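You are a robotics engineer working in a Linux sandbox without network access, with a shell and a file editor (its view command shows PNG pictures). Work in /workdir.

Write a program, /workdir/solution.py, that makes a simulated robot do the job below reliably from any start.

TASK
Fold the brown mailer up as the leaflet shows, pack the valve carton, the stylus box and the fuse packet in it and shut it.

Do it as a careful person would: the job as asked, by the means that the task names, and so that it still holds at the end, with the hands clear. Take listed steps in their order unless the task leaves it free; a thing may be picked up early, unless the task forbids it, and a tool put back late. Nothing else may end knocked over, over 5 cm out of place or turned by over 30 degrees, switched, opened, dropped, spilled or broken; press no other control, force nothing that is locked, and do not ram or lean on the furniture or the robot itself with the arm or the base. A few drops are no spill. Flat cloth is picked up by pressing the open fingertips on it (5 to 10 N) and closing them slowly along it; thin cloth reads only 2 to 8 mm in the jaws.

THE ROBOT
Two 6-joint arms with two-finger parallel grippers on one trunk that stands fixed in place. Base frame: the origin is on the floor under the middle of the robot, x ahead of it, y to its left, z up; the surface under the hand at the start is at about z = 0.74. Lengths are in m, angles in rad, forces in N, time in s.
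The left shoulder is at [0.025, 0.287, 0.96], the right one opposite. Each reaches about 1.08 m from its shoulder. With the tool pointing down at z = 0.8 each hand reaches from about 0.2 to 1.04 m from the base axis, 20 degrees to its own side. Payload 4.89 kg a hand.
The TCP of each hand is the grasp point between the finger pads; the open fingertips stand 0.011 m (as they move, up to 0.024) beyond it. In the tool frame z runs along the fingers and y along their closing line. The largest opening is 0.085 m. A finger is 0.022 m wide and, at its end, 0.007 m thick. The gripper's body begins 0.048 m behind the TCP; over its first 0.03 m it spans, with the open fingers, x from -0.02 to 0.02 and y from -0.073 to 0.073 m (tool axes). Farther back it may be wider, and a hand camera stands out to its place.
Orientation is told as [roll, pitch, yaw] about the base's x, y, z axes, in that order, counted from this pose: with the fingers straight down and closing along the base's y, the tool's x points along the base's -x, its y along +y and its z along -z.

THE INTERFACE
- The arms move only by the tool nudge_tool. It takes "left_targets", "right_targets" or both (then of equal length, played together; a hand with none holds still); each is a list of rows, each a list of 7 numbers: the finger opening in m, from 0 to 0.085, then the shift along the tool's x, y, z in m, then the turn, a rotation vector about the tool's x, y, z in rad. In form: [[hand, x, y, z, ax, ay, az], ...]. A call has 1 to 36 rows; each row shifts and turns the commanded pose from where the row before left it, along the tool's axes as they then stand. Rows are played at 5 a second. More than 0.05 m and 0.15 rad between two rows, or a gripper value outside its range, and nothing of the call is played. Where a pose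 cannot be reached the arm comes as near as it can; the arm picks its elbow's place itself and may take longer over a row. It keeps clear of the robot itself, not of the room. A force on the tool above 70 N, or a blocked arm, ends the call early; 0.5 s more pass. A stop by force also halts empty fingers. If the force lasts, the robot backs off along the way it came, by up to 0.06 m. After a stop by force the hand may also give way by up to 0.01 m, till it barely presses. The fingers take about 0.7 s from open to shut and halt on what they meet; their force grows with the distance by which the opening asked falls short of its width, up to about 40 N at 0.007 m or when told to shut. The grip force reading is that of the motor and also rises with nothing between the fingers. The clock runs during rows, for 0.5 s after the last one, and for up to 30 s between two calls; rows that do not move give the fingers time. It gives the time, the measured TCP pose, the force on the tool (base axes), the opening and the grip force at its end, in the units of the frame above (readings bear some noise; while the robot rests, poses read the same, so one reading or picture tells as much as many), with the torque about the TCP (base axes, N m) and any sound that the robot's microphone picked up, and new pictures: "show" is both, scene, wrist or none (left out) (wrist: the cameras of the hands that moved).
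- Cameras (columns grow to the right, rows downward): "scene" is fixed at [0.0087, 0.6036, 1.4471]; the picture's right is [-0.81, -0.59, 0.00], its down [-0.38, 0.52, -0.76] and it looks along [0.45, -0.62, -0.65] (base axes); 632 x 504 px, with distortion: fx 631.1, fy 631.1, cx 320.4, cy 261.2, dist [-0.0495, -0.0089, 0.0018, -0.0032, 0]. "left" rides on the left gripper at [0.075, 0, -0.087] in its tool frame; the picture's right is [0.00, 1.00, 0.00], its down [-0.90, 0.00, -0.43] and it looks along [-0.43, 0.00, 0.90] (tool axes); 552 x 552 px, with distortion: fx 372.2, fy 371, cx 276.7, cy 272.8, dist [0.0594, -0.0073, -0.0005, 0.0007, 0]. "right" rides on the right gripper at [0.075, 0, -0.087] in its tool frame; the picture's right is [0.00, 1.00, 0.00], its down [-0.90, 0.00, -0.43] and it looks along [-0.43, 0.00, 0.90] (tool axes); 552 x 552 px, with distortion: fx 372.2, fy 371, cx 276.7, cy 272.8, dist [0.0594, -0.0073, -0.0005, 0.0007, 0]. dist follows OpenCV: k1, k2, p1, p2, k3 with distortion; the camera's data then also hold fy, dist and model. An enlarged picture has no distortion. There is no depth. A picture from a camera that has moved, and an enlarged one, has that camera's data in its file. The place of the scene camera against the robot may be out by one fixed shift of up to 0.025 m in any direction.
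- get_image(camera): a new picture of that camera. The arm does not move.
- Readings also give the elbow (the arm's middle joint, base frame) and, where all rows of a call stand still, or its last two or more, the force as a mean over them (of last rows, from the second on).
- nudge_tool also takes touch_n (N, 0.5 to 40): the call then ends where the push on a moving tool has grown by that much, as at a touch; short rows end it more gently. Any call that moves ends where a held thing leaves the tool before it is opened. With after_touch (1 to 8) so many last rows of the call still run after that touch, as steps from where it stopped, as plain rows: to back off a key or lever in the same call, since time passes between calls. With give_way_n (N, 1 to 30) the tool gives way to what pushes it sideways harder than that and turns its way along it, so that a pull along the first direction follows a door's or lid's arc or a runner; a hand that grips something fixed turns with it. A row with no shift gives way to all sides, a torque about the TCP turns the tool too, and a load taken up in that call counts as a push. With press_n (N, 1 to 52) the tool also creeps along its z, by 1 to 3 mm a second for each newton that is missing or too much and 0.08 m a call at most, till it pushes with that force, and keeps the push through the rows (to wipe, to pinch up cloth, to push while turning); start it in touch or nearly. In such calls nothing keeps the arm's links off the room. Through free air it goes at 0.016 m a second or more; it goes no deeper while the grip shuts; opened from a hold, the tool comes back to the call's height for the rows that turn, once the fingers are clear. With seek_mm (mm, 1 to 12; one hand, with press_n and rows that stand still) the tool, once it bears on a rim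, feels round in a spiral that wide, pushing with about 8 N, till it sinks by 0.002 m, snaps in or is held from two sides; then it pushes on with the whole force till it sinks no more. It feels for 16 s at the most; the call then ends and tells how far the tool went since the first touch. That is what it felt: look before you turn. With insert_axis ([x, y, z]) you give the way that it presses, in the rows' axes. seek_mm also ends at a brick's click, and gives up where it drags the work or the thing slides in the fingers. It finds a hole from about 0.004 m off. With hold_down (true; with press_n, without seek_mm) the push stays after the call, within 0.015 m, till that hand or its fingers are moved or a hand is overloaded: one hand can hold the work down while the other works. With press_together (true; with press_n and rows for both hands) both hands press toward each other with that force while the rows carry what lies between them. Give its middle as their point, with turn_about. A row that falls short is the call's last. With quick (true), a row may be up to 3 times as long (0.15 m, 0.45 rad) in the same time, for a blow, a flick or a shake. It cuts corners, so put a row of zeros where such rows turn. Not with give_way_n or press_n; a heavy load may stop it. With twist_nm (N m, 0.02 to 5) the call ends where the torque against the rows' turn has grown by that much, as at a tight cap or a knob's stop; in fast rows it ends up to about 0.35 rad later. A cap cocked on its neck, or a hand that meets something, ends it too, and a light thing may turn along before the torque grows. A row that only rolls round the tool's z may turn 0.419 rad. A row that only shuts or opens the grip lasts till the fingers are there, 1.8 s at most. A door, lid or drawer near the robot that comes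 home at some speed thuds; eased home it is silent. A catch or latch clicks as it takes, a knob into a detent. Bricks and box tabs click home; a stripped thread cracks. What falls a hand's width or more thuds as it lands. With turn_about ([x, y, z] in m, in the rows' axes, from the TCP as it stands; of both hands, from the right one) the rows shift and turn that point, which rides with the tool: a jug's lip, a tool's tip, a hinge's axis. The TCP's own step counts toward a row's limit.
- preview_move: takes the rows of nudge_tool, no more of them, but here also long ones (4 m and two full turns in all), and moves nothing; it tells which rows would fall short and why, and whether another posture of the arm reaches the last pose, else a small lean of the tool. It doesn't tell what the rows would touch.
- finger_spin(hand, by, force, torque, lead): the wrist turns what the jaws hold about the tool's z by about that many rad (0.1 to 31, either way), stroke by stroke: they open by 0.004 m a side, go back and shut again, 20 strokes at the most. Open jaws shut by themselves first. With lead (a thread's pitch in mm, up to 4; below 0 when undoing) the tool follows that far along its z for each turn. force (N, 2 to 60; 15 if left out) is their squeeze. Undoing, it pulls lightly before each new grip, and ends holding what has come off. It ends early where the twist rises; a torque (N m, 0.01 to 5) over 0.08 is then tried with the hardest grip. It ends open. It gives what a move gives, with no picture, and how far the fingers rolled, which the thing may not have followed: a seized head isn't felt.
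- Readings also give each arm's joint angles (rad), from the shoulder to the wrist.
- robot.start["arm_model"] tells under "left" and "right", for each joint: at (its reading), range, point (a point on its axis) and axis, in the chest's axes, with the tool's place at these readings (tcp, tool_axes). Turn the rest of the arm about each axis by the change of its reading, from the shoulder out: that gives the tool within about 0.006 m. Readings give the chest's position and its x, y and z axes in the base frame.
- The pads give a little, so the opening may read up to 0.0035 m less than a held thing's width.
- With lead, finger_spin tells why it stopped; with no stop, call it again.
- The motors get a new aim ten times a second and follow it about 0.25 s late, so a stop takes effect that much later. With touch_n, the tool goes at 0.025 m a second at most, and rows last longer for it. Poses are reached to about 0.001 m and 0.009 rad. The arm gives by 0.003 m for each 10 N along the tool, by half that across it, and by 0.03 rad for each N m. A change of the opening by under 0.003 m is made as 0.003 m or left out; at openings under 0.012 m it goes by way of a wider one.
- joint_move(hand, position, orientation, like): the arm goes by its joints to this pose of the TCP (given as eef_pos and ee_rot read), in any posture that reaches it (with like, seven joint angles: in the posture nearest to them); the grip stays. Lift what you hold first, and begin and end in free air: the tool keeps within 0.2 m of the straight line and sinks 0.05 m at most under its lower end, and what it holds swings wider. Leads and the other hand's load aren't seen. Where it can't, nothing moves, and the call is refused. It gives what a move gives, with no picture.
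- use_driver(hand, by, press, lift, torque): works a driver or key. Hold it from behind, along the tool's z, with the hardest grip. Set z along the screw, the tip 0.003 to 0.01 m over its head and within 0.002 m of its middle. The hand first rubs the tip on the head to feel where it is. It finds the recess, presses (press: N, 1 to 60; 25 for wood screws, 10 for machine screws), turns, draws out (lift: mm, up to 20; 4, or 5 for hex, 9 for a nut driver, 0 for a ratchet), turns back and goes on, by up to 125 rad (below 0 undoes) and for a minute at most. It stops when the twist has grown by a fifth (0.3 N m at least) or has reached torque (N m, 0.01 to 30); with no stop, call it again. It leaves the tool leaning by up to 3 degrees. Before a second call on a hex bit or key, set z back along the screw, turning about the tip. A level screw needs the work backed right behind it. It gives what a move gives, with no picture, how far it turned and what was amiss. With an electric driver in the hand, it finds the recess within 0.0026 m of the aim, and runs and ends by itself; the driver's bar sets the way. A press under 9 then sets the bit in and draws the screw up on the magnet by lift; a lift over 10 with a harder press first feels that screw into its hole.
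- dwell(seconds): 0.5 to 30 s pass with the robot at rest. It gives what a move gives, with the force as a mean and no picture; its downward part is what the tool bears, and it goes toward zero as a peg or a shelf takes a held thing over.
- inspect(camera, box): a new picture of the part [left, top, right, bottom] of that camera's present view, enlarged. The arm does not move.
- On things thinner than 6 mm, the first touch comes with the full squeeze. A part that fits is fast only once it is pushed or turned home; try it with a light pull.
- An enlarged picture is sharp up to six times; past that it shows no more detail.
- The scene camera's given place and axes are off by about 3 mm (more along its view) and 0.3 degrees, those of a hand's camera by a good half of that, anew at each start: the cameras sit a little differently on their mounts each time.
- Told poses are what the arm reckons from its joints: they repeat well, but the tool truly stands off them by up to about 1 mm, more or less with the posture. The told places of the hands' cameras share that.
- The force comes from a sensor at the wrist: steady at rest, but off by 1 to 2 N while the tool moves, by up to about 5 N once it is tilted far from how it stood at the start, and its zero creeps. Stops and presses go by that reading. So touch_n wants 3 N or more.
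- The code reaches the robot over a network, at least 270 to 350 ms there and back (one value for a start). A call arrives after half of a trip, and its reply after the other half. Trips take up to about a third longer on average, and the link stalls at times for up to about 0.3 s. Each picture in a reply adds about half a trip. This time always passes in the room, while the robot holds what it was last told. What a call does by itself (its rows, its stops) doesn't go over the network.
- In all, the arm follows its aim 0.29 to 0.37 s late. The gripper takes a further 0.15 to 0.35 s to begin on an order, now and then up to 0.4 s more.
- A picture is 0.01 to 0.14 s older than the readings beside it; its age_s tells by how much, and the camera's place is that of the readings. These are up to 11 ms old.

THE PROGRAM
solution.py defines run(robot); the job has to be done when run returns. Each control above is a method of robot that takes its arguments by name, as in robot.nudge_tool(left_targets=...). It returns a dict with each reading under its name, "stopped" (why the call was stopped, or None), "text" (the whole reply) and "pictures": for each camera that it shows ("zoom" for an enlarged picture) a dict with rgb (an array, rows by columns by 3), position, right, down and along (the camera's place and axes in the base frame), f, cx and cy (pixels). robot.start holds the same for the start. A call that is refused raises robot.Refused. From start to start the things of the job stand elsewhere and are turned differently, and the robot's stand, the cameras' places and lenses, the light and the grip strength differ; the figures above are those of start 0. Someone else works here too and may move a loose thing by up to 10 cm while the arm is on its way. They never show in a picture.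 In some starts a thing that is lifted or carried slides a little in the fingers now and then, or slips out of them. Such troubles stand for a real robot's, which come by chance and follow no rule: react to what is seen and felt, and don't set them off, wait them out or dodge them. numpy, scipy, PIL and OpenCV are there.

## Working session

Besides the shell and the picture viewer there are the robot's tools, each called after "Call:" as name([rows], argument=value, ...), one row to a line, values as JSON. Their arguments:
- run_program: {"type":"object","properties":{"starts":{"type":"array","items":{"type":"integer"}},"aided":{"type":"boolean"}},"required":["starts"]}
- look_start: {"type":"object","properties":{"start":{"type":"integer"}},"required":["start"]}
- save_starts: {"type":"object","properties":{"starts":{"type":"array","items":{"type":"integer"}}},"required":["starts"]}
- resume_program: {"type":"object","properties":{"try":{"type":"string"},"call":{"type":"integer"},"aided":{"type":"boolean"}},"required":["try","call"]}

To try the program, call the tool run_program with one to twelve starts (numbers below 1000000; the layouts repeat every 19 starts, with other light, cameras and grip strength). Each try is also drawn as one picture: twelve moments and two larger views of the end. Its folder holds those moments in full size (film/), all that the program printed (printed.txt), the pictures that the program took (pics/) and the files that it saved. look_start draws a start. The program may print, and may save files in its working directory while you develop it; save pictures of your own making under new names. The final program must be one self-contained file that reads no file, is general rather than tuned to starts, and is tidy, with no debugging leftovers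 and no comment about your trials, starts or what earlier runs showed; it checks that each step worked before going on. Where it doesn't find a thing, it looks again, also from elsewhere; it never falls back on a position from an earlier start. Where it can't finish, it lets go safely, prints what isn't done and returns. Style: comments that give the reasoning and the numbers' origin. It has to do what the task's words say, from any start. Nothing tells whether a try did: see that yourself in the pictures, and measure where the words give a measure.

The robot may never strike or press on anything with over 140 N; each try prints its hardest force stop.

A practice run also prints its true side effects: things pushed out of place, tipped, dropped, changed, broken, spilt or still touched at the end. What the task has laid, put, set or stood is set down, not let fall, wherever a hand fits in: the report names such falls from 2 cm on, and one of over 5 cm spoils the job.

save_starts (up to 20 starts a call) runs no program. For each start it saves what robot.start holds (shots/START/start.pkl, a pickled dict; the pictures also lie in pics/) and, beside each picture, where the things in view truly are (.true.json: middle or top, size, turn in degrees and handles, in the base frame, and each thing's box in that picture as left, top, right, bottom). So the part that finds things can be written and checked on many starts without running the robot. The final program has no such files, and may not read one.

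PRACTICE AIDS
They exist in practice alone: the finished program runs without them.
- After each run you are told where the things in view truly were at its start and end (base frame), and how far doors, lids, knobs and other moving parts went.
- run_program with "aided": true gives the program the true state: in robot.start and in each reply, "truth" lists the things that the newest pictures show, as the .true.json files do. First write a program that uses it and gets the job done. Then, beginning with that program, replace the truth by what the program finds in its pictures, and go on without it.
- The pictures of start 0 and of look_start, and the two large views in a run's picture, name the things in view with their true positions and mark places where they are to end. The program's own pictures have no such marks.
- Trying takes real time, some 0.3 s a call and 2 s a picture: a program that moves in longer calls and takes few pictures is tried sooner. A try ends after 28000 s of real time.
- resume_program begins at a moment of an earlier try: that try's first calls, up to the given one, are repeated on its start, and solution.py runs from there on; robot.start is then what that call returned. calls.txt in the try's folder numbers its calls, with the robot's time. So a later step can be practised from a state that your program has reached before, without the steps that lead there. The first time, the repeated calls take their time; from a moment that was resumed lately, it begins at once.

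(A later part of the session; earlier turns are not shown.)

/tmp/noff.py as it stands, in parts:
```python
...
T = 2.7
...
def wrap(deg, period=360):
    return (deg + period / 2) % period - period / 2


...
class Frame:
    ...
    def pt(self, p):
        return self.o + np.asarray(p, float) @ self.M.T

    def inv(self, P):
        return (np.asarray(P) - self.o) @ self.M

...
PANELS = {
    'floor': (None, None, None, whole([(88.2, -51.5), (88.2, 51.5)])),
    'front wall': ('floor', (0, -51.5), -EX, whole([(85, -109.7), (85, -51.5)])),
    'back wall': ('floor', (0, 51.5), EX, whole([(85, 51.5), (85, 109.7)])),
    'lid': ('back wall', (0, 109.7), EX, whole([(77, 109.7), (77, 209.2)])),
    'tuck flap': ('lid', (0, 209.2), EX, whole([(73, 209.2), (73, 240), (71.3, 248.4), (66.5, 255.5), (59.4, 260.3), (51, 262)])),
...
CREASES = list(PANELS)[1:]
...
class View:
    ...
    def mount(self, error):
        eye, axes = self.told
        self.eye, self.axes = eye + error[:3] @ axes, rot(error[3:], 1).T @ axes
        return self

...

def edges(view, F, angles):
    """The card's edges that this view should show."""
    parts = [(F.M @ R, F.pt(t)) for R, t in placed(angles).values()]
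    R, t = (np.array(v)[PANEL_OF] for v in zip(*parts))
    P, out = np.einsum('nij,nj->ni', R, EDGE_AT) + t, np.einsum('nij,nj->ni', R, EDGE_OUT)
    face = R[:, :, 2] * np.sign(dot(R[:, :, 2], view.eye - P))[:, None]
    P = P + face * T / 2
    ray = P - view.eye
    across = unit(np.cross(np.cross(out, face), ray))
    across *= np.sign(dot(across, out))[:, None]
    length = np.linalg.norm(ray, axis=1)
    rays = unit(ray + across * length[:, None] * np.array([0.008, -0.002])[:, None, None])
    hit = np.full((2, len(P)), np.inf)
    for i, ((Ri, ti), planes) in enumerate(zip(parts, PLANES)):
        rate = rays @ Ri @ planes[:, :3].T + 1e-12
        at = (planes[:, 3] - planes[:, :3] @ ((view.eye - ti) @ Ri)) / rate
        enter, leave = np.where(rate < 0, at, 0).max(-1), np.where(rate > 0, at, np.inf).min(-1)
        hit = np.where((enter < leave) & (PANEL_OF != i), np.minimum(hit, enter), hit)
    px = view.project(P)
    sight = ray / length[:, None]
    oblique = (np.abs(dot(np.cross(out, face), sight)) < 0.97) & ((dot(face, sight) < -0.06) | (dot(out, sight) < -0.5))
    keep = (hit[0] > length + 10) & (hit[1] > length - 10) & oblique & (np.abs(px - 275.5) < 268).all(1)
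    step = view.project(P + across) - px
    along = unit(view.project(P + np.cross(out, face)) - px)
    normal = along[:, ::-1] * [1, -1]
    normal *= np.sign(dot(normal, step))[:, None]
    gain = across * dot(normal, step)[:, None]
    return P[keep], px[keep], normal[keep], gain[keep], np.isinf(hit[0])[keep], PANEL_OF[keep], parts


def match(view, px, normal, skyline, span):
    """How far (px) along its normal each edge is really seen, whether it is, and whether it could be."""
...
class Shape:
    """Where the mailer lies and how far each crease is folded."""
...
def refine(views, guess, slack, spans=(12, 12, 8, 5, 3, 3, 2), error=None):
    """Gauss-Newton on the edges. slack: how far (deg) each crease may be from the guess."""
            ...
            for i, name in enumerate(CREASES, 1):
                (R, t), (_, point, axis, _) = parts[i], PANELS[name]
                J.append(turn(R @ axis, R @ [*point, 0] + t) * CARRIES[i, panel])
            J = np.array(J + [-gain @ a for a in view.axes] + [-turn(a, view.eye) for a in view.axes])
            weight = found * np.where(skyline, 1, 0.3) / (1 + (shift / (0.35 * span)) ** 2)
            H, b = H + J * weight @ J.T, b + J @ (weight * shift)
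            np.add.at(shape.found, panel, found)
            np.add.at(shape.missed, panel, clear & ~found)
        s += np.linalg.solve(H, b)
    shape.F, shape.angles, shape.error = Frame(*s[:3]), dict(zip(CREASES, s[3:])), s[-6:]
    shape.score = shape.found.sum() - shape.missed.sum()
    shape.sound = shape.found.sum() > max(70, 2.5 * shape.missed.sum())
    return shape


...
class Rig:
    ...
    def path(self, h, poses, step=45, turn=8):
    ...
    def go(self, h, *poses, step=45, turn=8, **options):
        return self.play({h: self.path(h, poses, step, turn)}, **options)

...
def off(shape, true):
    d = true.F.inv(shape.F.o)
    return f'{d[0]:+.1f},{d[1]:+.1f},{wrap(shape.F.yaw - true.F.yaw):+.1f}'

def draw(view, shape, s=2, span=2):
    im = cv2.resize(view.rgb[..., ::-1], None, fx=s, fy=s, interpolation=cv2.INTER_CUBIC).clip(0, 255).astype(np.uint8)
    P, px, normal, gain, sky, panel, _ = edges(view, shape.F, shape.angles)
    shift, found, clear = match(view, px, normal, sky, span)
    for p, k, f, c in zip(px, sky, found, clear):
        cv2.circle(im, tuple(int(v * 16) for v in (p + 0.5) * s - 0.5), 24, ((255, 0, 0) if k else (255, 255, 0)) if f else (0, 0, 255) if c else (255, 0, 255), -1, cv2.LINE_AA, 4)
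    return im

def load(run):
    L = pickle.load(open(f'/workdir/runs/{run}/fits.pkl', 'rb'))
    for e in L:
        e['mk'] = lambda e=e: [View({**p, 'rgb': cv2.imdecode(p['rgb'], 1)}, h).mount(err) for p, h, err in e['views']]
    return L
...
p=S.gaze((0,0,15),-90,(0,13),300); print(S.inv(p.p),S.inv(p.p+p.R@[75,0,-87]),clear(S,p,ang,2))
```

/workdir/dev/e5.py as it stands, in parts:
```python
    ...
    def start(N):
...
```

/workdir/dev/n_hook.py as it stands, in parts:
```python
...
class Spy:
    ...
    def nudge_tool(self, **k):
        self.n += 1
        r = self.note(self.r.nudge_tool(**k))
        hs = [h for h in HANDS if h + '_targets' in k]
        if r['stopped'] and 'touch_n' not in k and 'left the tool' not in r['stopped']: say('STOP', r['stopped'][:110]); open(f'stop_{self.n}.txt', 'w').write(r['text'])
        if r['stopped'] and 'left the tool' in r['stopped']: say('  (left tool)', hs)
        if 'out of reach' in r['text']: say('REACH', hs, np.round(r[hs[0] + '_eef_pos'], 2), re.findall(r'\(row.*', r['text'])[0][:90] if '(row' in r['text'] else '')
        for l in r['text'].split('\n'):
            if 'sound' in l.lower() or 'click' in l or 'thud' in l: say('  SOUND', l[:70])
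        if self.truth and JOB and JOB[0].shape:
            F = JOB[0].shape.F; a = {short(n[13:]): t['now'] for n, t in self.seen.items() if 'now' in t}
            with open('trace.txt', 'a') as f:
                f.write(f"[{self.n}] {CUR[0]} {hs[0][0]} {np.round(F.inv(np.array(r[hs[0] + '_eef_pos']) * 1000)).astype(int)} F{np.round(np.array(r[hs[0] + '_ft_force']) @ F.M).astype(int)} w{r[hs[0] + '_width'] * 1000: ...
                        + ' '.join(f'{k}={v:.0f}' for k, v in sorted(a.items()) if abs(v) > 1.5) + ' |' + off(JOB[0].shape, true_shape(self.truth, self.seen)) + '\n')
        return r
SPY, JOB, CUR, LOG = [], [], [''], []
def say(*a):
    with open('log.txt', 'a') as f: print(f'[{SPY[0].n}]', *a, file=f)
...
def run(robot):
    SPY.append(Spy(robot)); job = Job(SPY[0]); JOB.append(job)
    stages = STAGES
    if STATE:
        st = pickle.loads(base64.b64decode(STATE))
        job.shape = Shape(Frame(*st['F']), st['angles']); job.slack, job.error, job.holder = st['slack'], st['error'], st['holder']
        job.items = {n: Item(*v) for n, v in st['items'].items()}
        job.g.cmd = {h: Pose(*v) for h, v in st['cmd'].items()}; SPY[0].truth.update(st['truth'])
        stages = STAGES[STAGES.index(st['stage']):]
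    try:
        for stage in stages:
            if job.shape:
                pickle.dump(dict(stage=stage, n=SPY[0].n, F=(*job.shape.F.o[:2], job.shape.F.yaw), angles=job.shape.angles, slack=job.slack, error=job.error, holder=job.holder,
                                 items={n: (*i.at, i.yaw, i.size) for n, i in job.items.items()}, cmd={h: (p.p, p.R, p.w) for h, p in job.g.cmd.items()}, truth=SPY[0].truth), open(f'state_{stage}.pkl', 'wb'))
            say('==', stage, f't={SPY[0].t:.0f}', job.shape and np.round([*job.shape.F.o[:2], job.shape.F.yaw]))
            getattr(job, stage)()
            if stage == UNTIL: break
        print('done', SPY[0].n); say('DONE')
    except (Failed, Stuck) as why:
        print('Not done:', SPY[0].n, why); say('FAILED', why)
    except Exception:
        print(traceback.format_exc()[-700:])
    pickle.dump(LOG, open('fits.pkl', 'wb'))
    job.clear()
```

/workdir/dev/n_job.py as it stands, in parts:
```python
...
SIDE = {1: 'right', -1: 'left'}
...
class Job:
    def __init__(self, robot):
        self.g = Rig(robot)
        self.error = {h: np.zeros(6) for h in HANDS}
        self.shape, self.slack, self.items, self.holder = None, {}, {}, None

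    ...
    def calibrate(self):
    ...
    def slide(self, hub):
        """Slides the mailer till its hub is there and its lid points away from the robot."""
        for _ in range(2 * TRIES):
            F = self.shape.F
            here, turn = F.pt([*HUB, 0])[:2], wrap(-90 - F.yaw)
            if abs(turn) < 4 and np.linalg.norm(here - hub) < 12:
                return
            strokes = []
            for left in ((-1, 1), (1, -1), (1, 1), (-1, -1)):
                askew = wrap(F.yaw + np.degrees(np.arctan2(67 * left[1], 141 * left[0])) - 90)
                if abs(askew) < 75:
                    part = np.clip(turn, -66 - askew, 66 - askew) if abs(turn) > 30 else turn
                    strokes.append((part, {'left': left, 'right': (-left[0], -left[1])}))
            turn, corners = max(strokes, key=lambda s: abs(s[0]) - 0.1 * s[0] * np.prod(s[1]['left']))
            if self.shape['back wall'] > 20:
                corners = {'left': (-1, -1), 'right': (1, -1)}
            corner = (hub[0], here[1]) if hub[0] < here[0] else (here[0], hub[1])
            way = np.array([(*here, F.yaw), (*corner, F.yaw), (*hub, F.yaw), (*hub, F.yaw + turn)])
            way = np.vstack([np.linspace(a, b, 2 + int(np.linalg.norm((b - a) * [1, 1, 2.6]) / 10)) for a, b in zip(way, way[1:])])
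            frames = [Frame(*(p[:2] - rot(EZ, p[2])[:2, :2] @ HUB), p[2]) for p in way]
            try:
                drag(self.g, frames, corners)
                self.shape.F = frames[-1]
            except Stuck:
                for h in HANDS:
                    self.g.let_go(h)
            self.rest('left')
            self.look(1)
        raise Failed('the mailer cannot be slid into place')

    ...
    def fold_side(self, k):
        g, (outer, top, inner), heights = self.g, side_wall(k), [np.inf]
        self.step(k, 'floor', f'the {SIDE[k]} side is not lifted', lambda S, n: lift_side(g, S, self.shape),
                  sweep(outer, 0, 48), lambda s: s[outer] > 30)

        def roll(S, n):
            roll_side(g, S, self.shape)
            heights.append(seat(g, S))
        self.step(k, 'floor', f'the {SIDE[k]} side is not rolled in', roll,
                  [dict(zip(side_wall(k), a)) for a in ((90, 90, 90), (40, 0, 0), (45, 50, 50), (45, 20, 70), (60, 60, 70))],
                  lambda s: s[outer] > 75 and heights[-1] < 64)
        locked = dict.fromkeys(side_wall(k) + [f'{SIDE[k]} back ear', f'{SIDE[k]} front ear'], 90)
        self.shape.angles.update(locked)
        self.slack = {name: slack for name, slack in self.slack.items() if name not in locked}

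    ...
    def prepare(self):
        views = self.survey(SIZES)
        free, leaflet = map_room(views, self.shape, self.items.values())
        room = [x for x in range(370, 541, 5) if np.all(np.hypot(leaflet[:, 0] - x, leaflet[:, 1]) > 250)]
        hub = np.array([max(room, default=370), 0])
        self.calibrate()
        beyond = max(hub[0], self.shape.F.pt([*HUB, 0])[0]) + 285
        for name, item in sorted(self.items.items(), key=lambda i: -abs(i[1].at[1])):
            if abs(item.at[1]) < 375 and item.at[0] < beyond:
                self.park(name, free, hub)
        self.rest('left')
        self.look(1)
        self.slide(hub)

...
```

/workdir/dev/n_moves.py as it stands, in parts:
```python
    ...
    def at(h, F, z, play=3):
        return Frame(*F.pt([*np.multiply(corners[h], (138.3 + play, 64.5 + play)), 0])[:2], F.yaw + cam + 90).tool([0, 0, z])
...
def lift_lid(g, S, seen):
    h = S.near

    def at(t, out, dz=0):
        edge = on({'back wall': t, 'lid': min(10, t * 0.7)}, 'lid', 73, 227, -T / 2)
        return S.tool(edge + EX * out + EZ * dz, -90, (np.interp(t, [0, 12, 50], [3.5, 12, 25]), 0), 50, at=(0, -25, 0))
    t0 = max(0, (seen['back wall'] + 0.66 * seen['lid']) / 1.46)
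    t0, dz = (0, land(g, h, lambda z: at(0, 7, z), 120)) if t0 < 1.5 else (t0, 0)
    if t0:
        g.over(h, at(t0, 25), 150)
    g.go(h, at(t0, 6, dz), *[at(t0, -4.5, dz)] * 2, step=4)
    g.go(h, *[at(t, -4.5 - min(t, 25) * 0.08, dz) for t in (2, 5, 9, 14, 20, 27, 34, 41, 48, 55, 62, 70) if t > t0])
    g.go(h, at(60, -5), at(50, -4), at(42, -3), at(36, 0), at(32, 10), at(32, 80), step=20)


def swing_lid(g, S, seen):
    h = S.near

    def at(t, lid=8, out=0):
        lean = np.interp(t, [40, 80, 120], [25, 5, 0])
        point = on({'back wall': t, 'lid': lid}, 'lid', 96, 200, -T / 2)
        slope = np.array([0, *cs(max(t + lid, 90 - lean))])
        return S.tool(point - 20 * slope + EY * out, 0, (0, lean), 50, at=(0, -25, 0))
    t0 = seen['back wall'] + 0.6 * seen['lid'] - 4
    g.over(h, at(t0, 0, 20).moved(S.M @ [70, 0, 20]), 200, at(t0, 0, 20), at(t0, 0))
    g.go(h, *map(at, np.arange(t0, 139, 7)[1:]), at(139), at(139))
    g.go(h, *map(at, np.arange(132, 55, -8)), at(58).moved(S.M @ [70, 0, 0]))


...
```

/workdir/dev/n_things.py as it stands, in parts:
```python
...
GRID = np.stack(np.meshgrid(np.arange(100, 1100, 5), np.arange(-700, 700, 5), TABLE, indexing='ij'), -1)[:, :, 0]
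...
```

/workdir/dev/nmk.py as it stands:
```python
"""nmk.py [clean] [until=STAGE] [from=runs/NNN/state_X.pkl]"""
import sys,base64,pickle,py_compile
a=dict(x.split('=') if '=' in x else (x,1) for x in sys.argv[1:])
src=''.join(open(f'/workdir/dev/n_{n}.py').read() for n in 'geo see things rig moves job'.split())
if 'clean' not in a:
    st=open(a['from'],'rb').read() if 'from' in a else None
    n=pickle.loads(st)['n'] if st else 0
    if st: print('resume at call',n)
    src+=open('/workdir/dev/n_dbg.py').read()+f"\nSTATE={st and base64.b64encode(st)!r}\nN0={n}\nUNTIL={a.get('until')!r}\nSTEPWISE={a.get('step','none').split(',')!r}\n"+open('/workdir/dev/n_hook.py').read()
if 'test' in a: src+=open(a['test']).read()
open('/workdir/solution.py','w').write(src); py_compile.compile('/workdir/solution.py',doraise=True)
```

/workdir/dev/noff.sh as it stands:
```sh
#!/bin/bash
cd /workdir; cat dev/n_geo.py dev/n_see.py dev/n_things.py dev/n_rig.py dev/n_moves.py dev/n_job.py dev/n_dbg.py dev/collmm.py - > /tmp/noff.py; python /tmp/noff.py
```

```bash
cd /workdir; cat > /tmp/cal.py <<'E'
for run in ['056_start23','056_start41','056_start43','056_start44','056_start46','056_start47']:
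    L = load(run)
    for e in [e for e in L if len(e['views']) == 6]:
        h = e['views'][0][1]
        used = [q for q in L if len(q['views']) < 6 and q['views'][0][1] == h]
        vs = e['mk']()
        s = refine(vs, Shape(Frame(*e['fit'][0]), e['fit'][1]), {}, error=np.array([2,2,2,.2,.2,.2]))
        tr = Shape(Frame(*e['true'][0]), {})
        print(run, h[0], f'{s.found.sum():.0f}/{s.missed.sum():.0f}', off(s, tr), np.round(s.error, 2), 'used', np.round(used[0]['views'][0][2], 2) if used else '', 'maxang', round(max(map(abs, e['fit'][1].values())),1))
L = load('056_start47'); e = L[-1]; vs = e['mk'](); s = Shape(Frame(*e['fit'][0]), e['fit'][1])
L2 = load('056_start44'); e2 = [e for e in L2 if e['n']==258][0]; s2 = Shape(Frame(*e2['fit'][0]), e2['fit'][1])
cv2.imwrite('/tmp/a.png', np.hstack([cv2.resize(draw(vs[0], s, 2), (700,700)), cv2.resize(draw(e2['mk']()[0], s2, 2), (700,700))]))
E
dev/noff.sh < /tmp/cal.py
```

```text
056_start23 r 1288/182 +0.2,+2.5,+0.1 [-1.04  1.57  1.84 -0.07  0.06 -0.19] used [-1.04  1.57  1.84 -0.07  0.06 -0.19] maxang 1.1
056_start23 l 1350/102 -0.4,-1.0,-0.2 [ 0.29 -1.34  2.46 -0.17 -0.05  0.2 ] used  maxang 1.8
056_start41 r 1327/126 +2.7,-0.6,+0.4 [-4.3  -0.05 -0.8  -0.13  0.2  -0.27] used [-4.3  -0.05 -0.8  -0.13  0.2  -0.27] maxang 0.7
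056_start41 l 1362/78 -0.5,-0.7,-0.1 [ 0.7  -1.24  0.83  0.15  0.15  0.1 ] used  maxang 1.1
056_start43 r 1365/93 +1.2,-1.7,+0.1 [ 0.92 -0.65  0.38  0.04  0.2  -0.13] used [ 0.92 -0.65  0.38  0.04  0.2  -0.13] maxang 0.4
056_start43 l 1312/89 -0.7,+0.6,-0.0 [-1.42  1.01 -0.07  0.05  0.07  0.09] used [-1.42  1.01 -0.07  0.05  0.07  0.09] maxang 1.1
056_start44 r 1330/111 +2.1,-0.4,+0.1 [-3.42 -0.62 -0.53 -0.09 -0.06 -0.09] used [-3.42 -0.62 -0.53 -0.09 -0.06 -0.09] maxang 0.9
056_start44 l 1286/133 -1.1,-0.5,-0.3 [ 1.66 -1.28  2.03 -0.04 -0.02  0.15] used [ 1.66 -1.28  2.03 -0.04 -0.02  0.15] maxang 1.3
056_start46 r 1298/102 -1.8,+0.3,+0.3 [ 0.39  1.52 -0.45  0.09  0.16 -0.14] used [ 0.39  1.52 -0.45  0.09  0.16 -0.14] maxang 1.7
056_start46 l 1279/91 +0.3,-0.3,-0.1 [ 0.26  0.81  1.87 -0.06  0.04  0.08] used [ 0.26  0.81  1.87 -0.06  0.04  0.08] maxang 2.2
056_start47 r 1251/139 +1.8,+2.4,+0.1 [-0.27  0.29  0.65 -0.21  0.08  0.07] used [-0.27  0.29  0.65 -0.21  0.08  0.07] maxang 1.4
056_start47 l 1320/177 -0.5,-0.0,+0.0 [-0.28 -0.46  0.14 -0.12  0.12 -0.05] used  maxang 0.9
```

View /tmp/a.png

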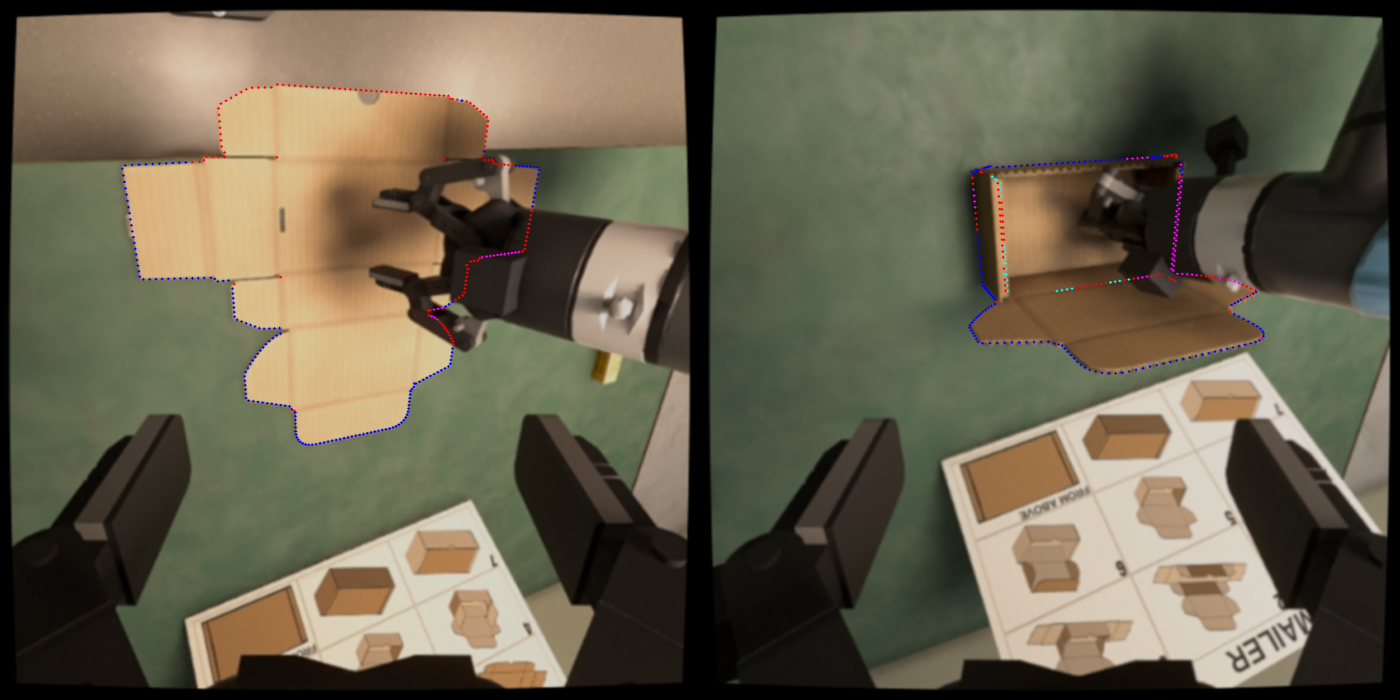

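```bash
cd /workdir; cat dev/lay.py | head -30; ls shots | tr '\n' ' '; cat > /tmp/edge.py <<'E'
import pickle,glob,json,cv2,numpy as np
for s in sorted(int(p.split('/')[-1]) for p in glob.glob('/workdir/shots/*')):
    if s>18: continue
    d=pickle.load(open(f'/workdir/shots/{s}/start.pkl','rb')); p=d['pictures']['scene']
    tr=json.load(open(glob.glob(f'/workdir/shots/{s}/pics/*scene.true.json')[0]))
    tr=tr['things'] if isinstance(tr,dict) else tr
    K=np.array([[p['f'],0,p['cx']],[0,p['fy'],p['cy']],[0,0,1]]); im=cv2.undistort(p['rgb'],K,np.array(p['dist'])).astype(float)
    A=np.array([p['right'],p['down'],p['along']])
    out=[]
    for y in (-0.2,0,0.2):
        xs=np.arange(0.05,1.2,0.005); P=np.c_[xs,np.full_like(xs,y),np.full_like(xs,.74)]
        q=(P-p['position'])@A.T@K.T; px=q[:,:2]/q[:,2:]
        c=cv2.remap(im.astype(np.float32),np.float32(px)[None],None,cv2.INTER_LINEAR)[0]
        g=(c[:,1]>c[:,0])&(c[:,1]>1.08*c[:,2])&(c[:,1]>30)
        out.append(round(xs[g][0],3) if g.any() else None)
    t={x['name']:x for x in tr}
    print(s,'edge',*out,'mailer',t.get('brown mailer',{}).get('centre'),t.get('brown mailer',{}).get('yaw'),'leaflet',t.get('mailer leaflet',{}).get('centre'),t.get('mailer leaflet',{}).get('yaw'))
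E
python /tmp/edge.py
```

```text
import json,glob,pickle
for n in range(19):
    T={}
    for f in glob.glob(f'shots/{n}/pics/*.true.json'):
        d=json.load(open(f))
        d=d if isinstance(d,list) else d.get('things',d)
        for t in d: T[t['name']]=t
    s=f'{n:2d} '
    for k in ('brown mailer','mailer leaflet','valve carton','stylus box','fuse packet'):
        t=T.get(k); s+= f"{k[:4]} {t['centre'][0]:.2f},{t['centre'][1]:.2f},{t.get('yaw',0):.0f} | " if t else f'{k[:4]} - | '
    print(s)
s=pickle.load(open('shots/0/start.pkl','rb'))
print([j['range'] for j in s['arm_model']['left']['joints']] if 'joints' in s['arm_model']['left'] else s['arm_model']['left'])
0 1 10 11 12 13 14 15 16 17 18 2 3 4 5 6 7 8 9 0 edge 0.295 0.185 0.24 mailer [0.408, -0.083, 0.741] -67.0 leaflet [0.842, -0.139, 0.873] -75.0
1 edge 0.16 0.165 0.165 mailer [0.532, -0.033, 0.741] 54.0 leaflet [0.865, -0.006, 0.873] -101.0
2 edge 0.29 0.29 0.29 mailer [0.479, -0.013, 0.741] -82.0 leaflet None None
3 edge 0.3 0.295 0.2 mailer [0.466, 0.004, 0.741] -76.0 leaflet None None
4 edge 0.1 0.18 0.195 mailer [0.371, -0.028, 0.741] -90.0 leaflet [0.73, -0.148, 0.873] -93.0
5 edge 0.42 0.21 0.19 mailer [0.346, -0.015, 0.741] -84.0 leaflet [0.755, -0.018, 0.873] -80.0
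6 edge 0.255 0.14 0.255 mailer [0.418, -0.046, 0.741] -60.0 leaflet [0.791, 0.068, 0.873] -82.0
7 edge 0.22 0.61 0.33 mailer [0.356, 0.047, 0.741] -122.0 leaflet [0.79, -0.019, 0.873] -79.0
8 edge 0.2 0.195 0.235 mailer [0.41, -0.042, 0.741] -118.0 leaflet None None
9 edge 0.44 0.44 0.445 mailer [0.605, 0.038, 0.741] -126.0 leaflet None None
10 edge 0.36 0.735 0.36 mailer [0.489, 0.022, 0.741] -127.0 leaflet [0.929, 0.05, 0.873] -80.0
11 edge 0.41 0.41 0.41 mailer [0.54, -0.103, 0.741] -121.0 leaflet None None
12 edge 0.26 0.255 0.26 mailer [0.411, -0.024, 0.741] -92.0 leaflet None None
13 edge 0.34 0.34 0.34 mailer [0.471, -0.025, 0.741] -106.0 leaflet None None
14 edge 0.285 0.285 0.285 mailer [0.417, -0.084, 0.741] -115.0 leaflet None None
15 edge 0.2 0.595 0.2 mailer [0.319, 0.042, 0.741] -105.0 leaflet [0.774, -0.069, 0.873] -93.0
16 edge 0.61 0.725 0.41 mailer [0.492, -0.049, 0.741] -97.0 leaflet None None
17 edge 0.245 0.245 0.415 mailer [0.468, -0.125, 0.741] -96.0 leaflet None None
18 edge 0.3 0.33 0.3 mailer [0.431, 0.066, 0.741] -114.0 leaflet [0.881, 0.048, 0.873] -85.0
```

```bash
cd /workdir; for r in 056_start23 056_start41 056_start43 056_start44 056_start46 052_start7 052_start19 052_start20; do echo $r $(grep "lift_lid" runs/$r/trace.txt | sed -n '3p' | cut -c15-100); done; grep -B3 -A1 "^\[101\]" runs/056_start46/trace.txt | cut -c1-120; head -12 runs/056_start46/stop_101.txt | cut -c1-200;  grep "right_" runs/056_start46/stop_101.txt; grep "stopped" runs/056_start46/stop_101.txt | cut -c1-400
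```

```text
056_start23 r [ 47 228 23] F[7 0 2] w52 |+0.2,+1.9,-0.1
056_start41 r [ 47 228 22] F[4 0 2] w51 |+3.0,-0.6,+0.4
056_start43 r [ 47 228 22] F[5 0 2] w51 |+1.3,-1.9,+0.1
056_start44 r [ 46 228 22] F[3 0 2] w51 |+2.3,+0.2,+0.2
056_start46 r [ 47 228 22] F[10 3 2] w51 |-1.1,+1.4,-0.4
052_start7 r [ 46 222 22] F[ 5 -2 2] w51 |+1.4,-0.8,-0.0
052_start19 r [ 48 223 22] F[6 0 0] w51 |-0.5,+1.3,-0.0
052_start20 r [ 48 222 22] F[8 1 2] w52 |-1.3,+0.9,-0.2
[98] drag l [-147  -73   24] F[1 0 1] w0 Lbe=-14 b=88 |-1.3,+1.4,+0.3
[99] drag r [148 -74  51] F[0 0 0] w0 Lbe=-14 Rbe=-14 |-1.2,+1.3,+0.3
[100] drag r [148 -73  24] F[0 0 1] w0 Lbe=-14 Rbe=-14 |-1.2,+1.3,+0.3
[101] drag l [-140   33   24] F[0 0 1] w0 Lbe=-14 Rbe=-14 |+0.8,-98.4,+0.6
[102] drag l [-140   33   49] F[0 0 0] w0 Lbe=-14 Rbe=-14 |+0.8,-98.4,+0.6
time_s: 383.5
left_eef_pos: [0.3958, 0.1428, 0.7636]
left_ee_rot: [-0.003, 0.0, -0.016]
left_ft_force: [0.1, -0.3, 0.7]
left_moment: [0.04, 0.02, -0.01]
left_width: 0.0
left_finger_force: 32.3
left_joint angles: [0.375, 0.349, 0.0, 2.349, 2.698, 1.567, 0.36]
left_elbow: [0.1919, 0.3598, 1.3588]
right_eef_pos: [0.3918, -0.1404, 0.7637]
right_ee_rot: [-0.003, 0.002, -0.01]
right_ft_force: [-0.4, -0.7, 0.9]
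right_eef_pos: [0.3918, -0.1404, 0.7637]
right_ee_rot: [-0.003, 0.002, -0.01]
right_ft_force: [-0.4, -0.7, 0.9]
right_moment: [0.1, 0.01, 0.01]
right_width: 0.0
right_finger_force: 24.3
right_joint angles: [0.387, 0.346, 0.0, 2.349, 2.693, 1.573, 0.398]
right_elbow: [0.1911, -0.3589, 1.3601]
stopped in row 17 (right hand): the force on the tool passed its limit at 70 N (the readings are from after the stop); the commanded pose is now the measured one
```

```bash
cd /workdir; cat > /tmp/cal.py <<'E'
def resid(vs, s):
    out=[]
    for v in vs:
        P, px, normal, gain, sky, panel, parts = edges(v, s.F, s.angles)
        shift, found, clear = match(v, px, normal, sky, 4)
        out.append(np.sqrt(np.mean(shift[found&sky]**2)))
    return np.round(out,2)
for run in ['056_start41','056_start44','056_start46','056_start47','056_start43']:
    L = load(run)
    for e in [e for e in L if len(e['views']) == 6][:1]:
        h = e['views'][0][1]
        vs = e['mk']()
        s = refine(vs, Shape(Frame(*e['fit'][0]), e['fit'][1]), {}, error=np.array([2,2,2,.2,.2,.2]))
        tr = Shape(Frame(*e['true'][0]), {})
        print(run, h[0], off(s, tr), np.round(s.error, 2), resid(vs, s), [round(float(v.pic.get('age_s',0)),2) for v in vs])
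        print('   per view', [off(refine([v], s, {}, spans=(5,3,3)), tr) for v in vs])
        for v in vs: v.mount(np.zeros(6))
        print('   uncal   ', [off(refine([v], s, {}), tr) for v in vs], 'yaw', round(tr.F.yaw))
E
dev/noff.sh < /tmp/cal.py
```

```text
Traceback (most recent call last):
  File "/tmp/noff.py", line 1304, in <module>
    print(run, h[0], off(s, tr), np.round(s.error, 2), resid(vs, s), [round(float(v.pic.get('age_s',0)),2) for v in vs])
                                                                                  ^^^^^
AttributeError: 'View' object has no attribute 'pic'
```

```bash
cd /workdir; sed -i "s/\[round(float(v.pic.get('age_s',0)),2) for v in vs\]/[round(float(v[0].get('age_s',0)),2) for v in e['views']]/" /tmp/cal.py; dev/noff.sh < /tmp/cal.py
```

```text
056_start41 r +2.7,-0.6,+0.4 [-4.3  -0.05 -0.8  -0.13  0.2  -0.27] [0.75 0.74 0.55 0.91 0.55 0.49] [0.02, 0.03, 0.02, 0.01, 0.02, 0.03]
   per view ['+2.8,-0.4,+0.4', '+2.8,-0.8,+0.6', '+2.8,-0.6,+0.6', '+2.7,-0.5,+0.4', '+2.7,-0.3,+0.5', '+2.8,-1.0,+0.5']
   uncal    ['+2.8,+3.0,+0.0', '+3.0,+3.6,+0.2', '-0.7,+0.6,+0.1', '+2.0,-3.1,+0.0', '+2.4,-3.5,+0.2', '-0.7,-0.8,+0.2'] yaw -76
056_start44 r +2.1,-0.4,+0.1 [-3.42 -0.62 -0.53 -0.09 -0.06 -0.09] [0.68 0.8  0.6  0.81 0.44 0.47] [0.03, 0.02, 0.05, 0.05, 0.04, 0.02]
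   per view ['+1.5,-0.3,+0.0', '+2.7,-0.5,+0.2', '+2.5,-0.4,+0.1', '+2.4,-0.6,+0.2', '+1.9,-0.3,+0.1', '+2.0,-0.4,+0.1']
   uncal    ['+3.5,+3.2,-0.0', '+4.8,+2.8,+0.0', '-0.7,+1.9,-0.0', '+0.2,-3.4,+0.1', '-0.3,-3.7,+0.0', '-1.6,+1.9,+0.1'] yaw -60
056_start46 r -1.8,+0.3,+0.3 [ 0.39  1.52 -0.45  0.09  0.16 -0.14] [0.58 0.91 0.88 0.93 0.71 0.41] [0.04, 0.05, 0.05, 0.03, 0.03, 0.02]
   per view ['-2.1,+0.4,+0.2', '-1.3,+0.4,+0.4', '-1.4,+0.3,+0.4', '-1.5,+0.2,+0.3', '-2.2,+0.6,+0.3', '-1.9,+0.1,+0.2']
   uncal    ['-2.2,-1.0,+0.0', '-2.1,-0.7,+0.2', '-0.3,+0.3,+0.2', '-1.6,+2.0,+0.1', '-2.6,+2.1,+0.1', '-0.7,+0.4,+0.0'] yaw -118
056_start47 r +1.8,+2.4,+0.1 [-0.27  0.29  0.65 -0.21  0.08  0.07] [0.53 0.94 1.06 0.99 0.63 0.46] [0.04, 0.05, 0.04, 0.04, 0.05, 0.03]
   per view ['+1.9,+2.5,+0.0', '+2.1,+2.0,+0.2', '+2.0,+2.1,+0.1', '+1.9,+2.3,+0.2', '+1.7,+2.7,-0.0', '+1.6,+2.3,+0.0']
   uncal    ['+0.5,+1.0,+0.1', '+1.5,+0.9,+0.4', '+2.8,+1.1,+0.1', '+3.0,+3.2,+0.2', '+3.2,+4.3,+0.0', '+3.5,+0.7,+0.1'] yaw -126
056_start43 r +1.2,-1.7,+0.1 [ 0.92 -0.65  0.38  0.04  0.2  -0.13] [0.52 0.68 0.65 0.84 0.51 0.41] [0.04, 0.05, 0.02, 0.04, 0.03, 0.03]
   per view ['+0.9,-1.6,+0.0', '+1.3,-1.9,+0.2', '+1.5,-1.7,+0.2', '+1.2,-1.8,+0.1', '+1.3,-1.5,+0.1', '+1.2,-1.9,+0.2']
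   uncal    ['+1.5,-3.9,-0.1', '+2.1,-3.8,+0.2', '+3.4,-0.9,+0.1', '+0.7,+0.3,-0.1', '+0.5,+0.6,-0.1', '+3.7,-1.3,-0.0'] yaw -84
```

```bash
cd /workdir; python - <<'E'
import sys; sys.path.insert(0,'/workdir/dev'); from ed import sub
sub('moves','''    g.go(h, at(t0, 6, dz), *[at(t0, -4.5, dz)] * 2, step=4)''','''    g.go(h, at(t0, 6, dz), *[at(t0, -7, dz)] * 2, step=4)
    g.go(h, *[at(t, -7 - min(t, 40) * 0.08, dz) for t in (2, 5, 9, 14, 20, 27, 34, 41, 48, 55, 62, 70) if t > t0])
    g.go(h, at(60, -9), at(50, -8), at(42, -6), at(36, -2), at(32, 10), at(32, 80), step=20)


''','def swing_lid')
sub('see','''        s += np.linalg.solve(H, b)
''','''        s += np.linalg.solve(H, b)
        s[3:-6] = np.maximum(s[3:-6], LOWEST)
''')
sub('see','''def edges(view''','''LOWEST = np.array([-2 if PANELS[name][0] == 'floor' else -60 for name in CREASES])


def edges(view''')
sub('job','s[outer] > 75 and heights[-1] < 64','s[outer] > 65 and 57 < heights[-1] < 64')
sub('job','''        room = [x for x in range(370, 541, 5) if''','''        self.edge = GRID[np.argmax((free[:, np.abs(GRID[0, :, 1]) < 200] > 0).mean(1) > 0.5), 0, 0]
        least = max(370, self.edge + 185)
        room = [x for x in np.arange(least, max(540, least + 15) + 1, 5) if np.all(np.hypot(leaflet[:, 0] - x, leaflet[:, 1]) > 250)]
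        hub = np.array([max(room, default=least), 0])
''','        self.calibrate()')
sub('job','''                if abs(askew) < 75:
''','''                if abs(askew) < 75 and all(F.pt([k * 148 * left[0], k * 74 * left[1], 0])[0] > self.edge + 5 for k in SIDE):
''')
sub('job','''            turn, corners = max(strokes, key=lambda s: abs(s[0]) - 0.1 * s[0] * np.prod(s[1]['left']))
''','''            turn, corners = max(strokes, key=lambda s: abs(s[0]) - 0.1 * s[0] * np.prod(s[1]['left']))
''')
sub('job',"self.shape, self.slack, self.items, self.holder = None, {}, {}, None","self.shape, self.slack, self.items, self.holder, self.edge = None, {}, {}, None, 0")
sub('hook',"say('==', stage, f't={SPY[0].t:.0f}',","say('==', stage, f't={SPY[0].t:.0f} edge={job.edge:.0f}',")
sub('hook',"holder=job.holder,","holder=job.holder, edge=job.edge,")
sub('hook',"        job.items = {n: Item","        job.edge = st.get('edge', 0)\n        job.items = {n: Item")
sub('hook',"{np.round(F.inv(np.array(r[hs[0] + '_eef_pos']) * 1000)).astype(int)}","{np.round(F.inv(np.array(r[hs[0] + '_eef_pos']) * 1000), 1).tolist()}")
E
cat > /tmp/c.py <<'E'
for name,x,yaw,edge in ((9,605,-126,440),(11,540,-121,410),(10,489,-127,360),(13,471,-106,340),(15,319,-105,200),(18,431,-114,300),(14,417,-115,285),(16,492,-97,370)):
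    F=Frame(x,0,yaw); out=[]
    for left in ((-1, 1), (1, -1), (1, 1), (-1, -1)):
        askew = wrap(F.yaw + np.degrees(np.arctan2(67 * left[1], 141 * left[0])) - 90)
        if abs(askew)<75: out.append((left, round(askew), round(min(F.pt([k * 148 * left[0], k * 74 * left[1], 0])[0] for k in SIDE)-edge)))
    print(name,out)
E
dev/noff.sh < /tmp/c.py
```

```text
9 [((-1, 1), -61, 18), ((-1, -1), -11, 138)]
11 [((-1, 1), -56, -10), ((-1, -1), -6, 117)]
10 [((-1, 1), -62, -19), ((-1, -1), -12, 99)]
13 [((-1, 1), -41, 19), ((-1, -1), 9, 101)]
15 [((-1, 1), -40, 9), ((-1, -1), 10, 86)]
18 [((-1, 1), -49, 3), ((-1, -1), 1, 124)]
14 [((-1, 1), -50, 2), ((-1, -1), 0, 127)]
16 [((-1, 1), -32, 31), ((-1, -1), 18, 67)]
```

```bash
cd /workdir; python - <<'E'
import sys; sys.path.insert(0,'/workdir/dev'); from ed import sub
sub('job','''                if abs(askew) < 75 and all(''','''                on_table = all(F.pt([k * 148 * left[0], k * 74 * left[1], 0])[0] > self.edge + 10 for k in SIDE)
                if abs(askew) < (75 if on_table else 34):
''','                    part = np.clip')
E
sed -n '/def slide/,/if self.shape\[/p' dev/n_job.py; python dev/nmk.py
```

```text
    def slide(self, hub):
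        """Slides the mailer till its hub is there and its lid points away from the robot."""
        for _ in range(2 * TRIES):
            F = self.shape.F
            here, turn = F.pt([*HUB, 0])[:2], wrap(-90 - F.yaw)
            if abs(turn) < 4 and np.linalg.norm(here - hub) < 12:
                return
            strokes = []
            for left in ((-1, 1), (1, -1), (1, 1), (-1, -1)):
                askew = wrap(F.yaw + np.degrees(np.arctan2(67 * left[1], 141 * left[0])) - 90)
                on_table = all(F.pt([k * 148 * left[0], k * 74 * left[1], 0])[0] > self.edge + 10 for k in SIDE)
                if abs(askew) < (75 if on_table else 34):
                    part = np.clip(turn, -66 - askew, 66 - askew) if abs(turn) > 30 else turn
                    strokes.append((part, {'left': left, 'right': (-left[0], -left[1])}))
            turn, corners = max(strokes, key=lambda s: abs(s[0]) - 0.1 * s[0] * np.prod(s[1]['left']))
            if self.shape['back wall'] > 20:
```

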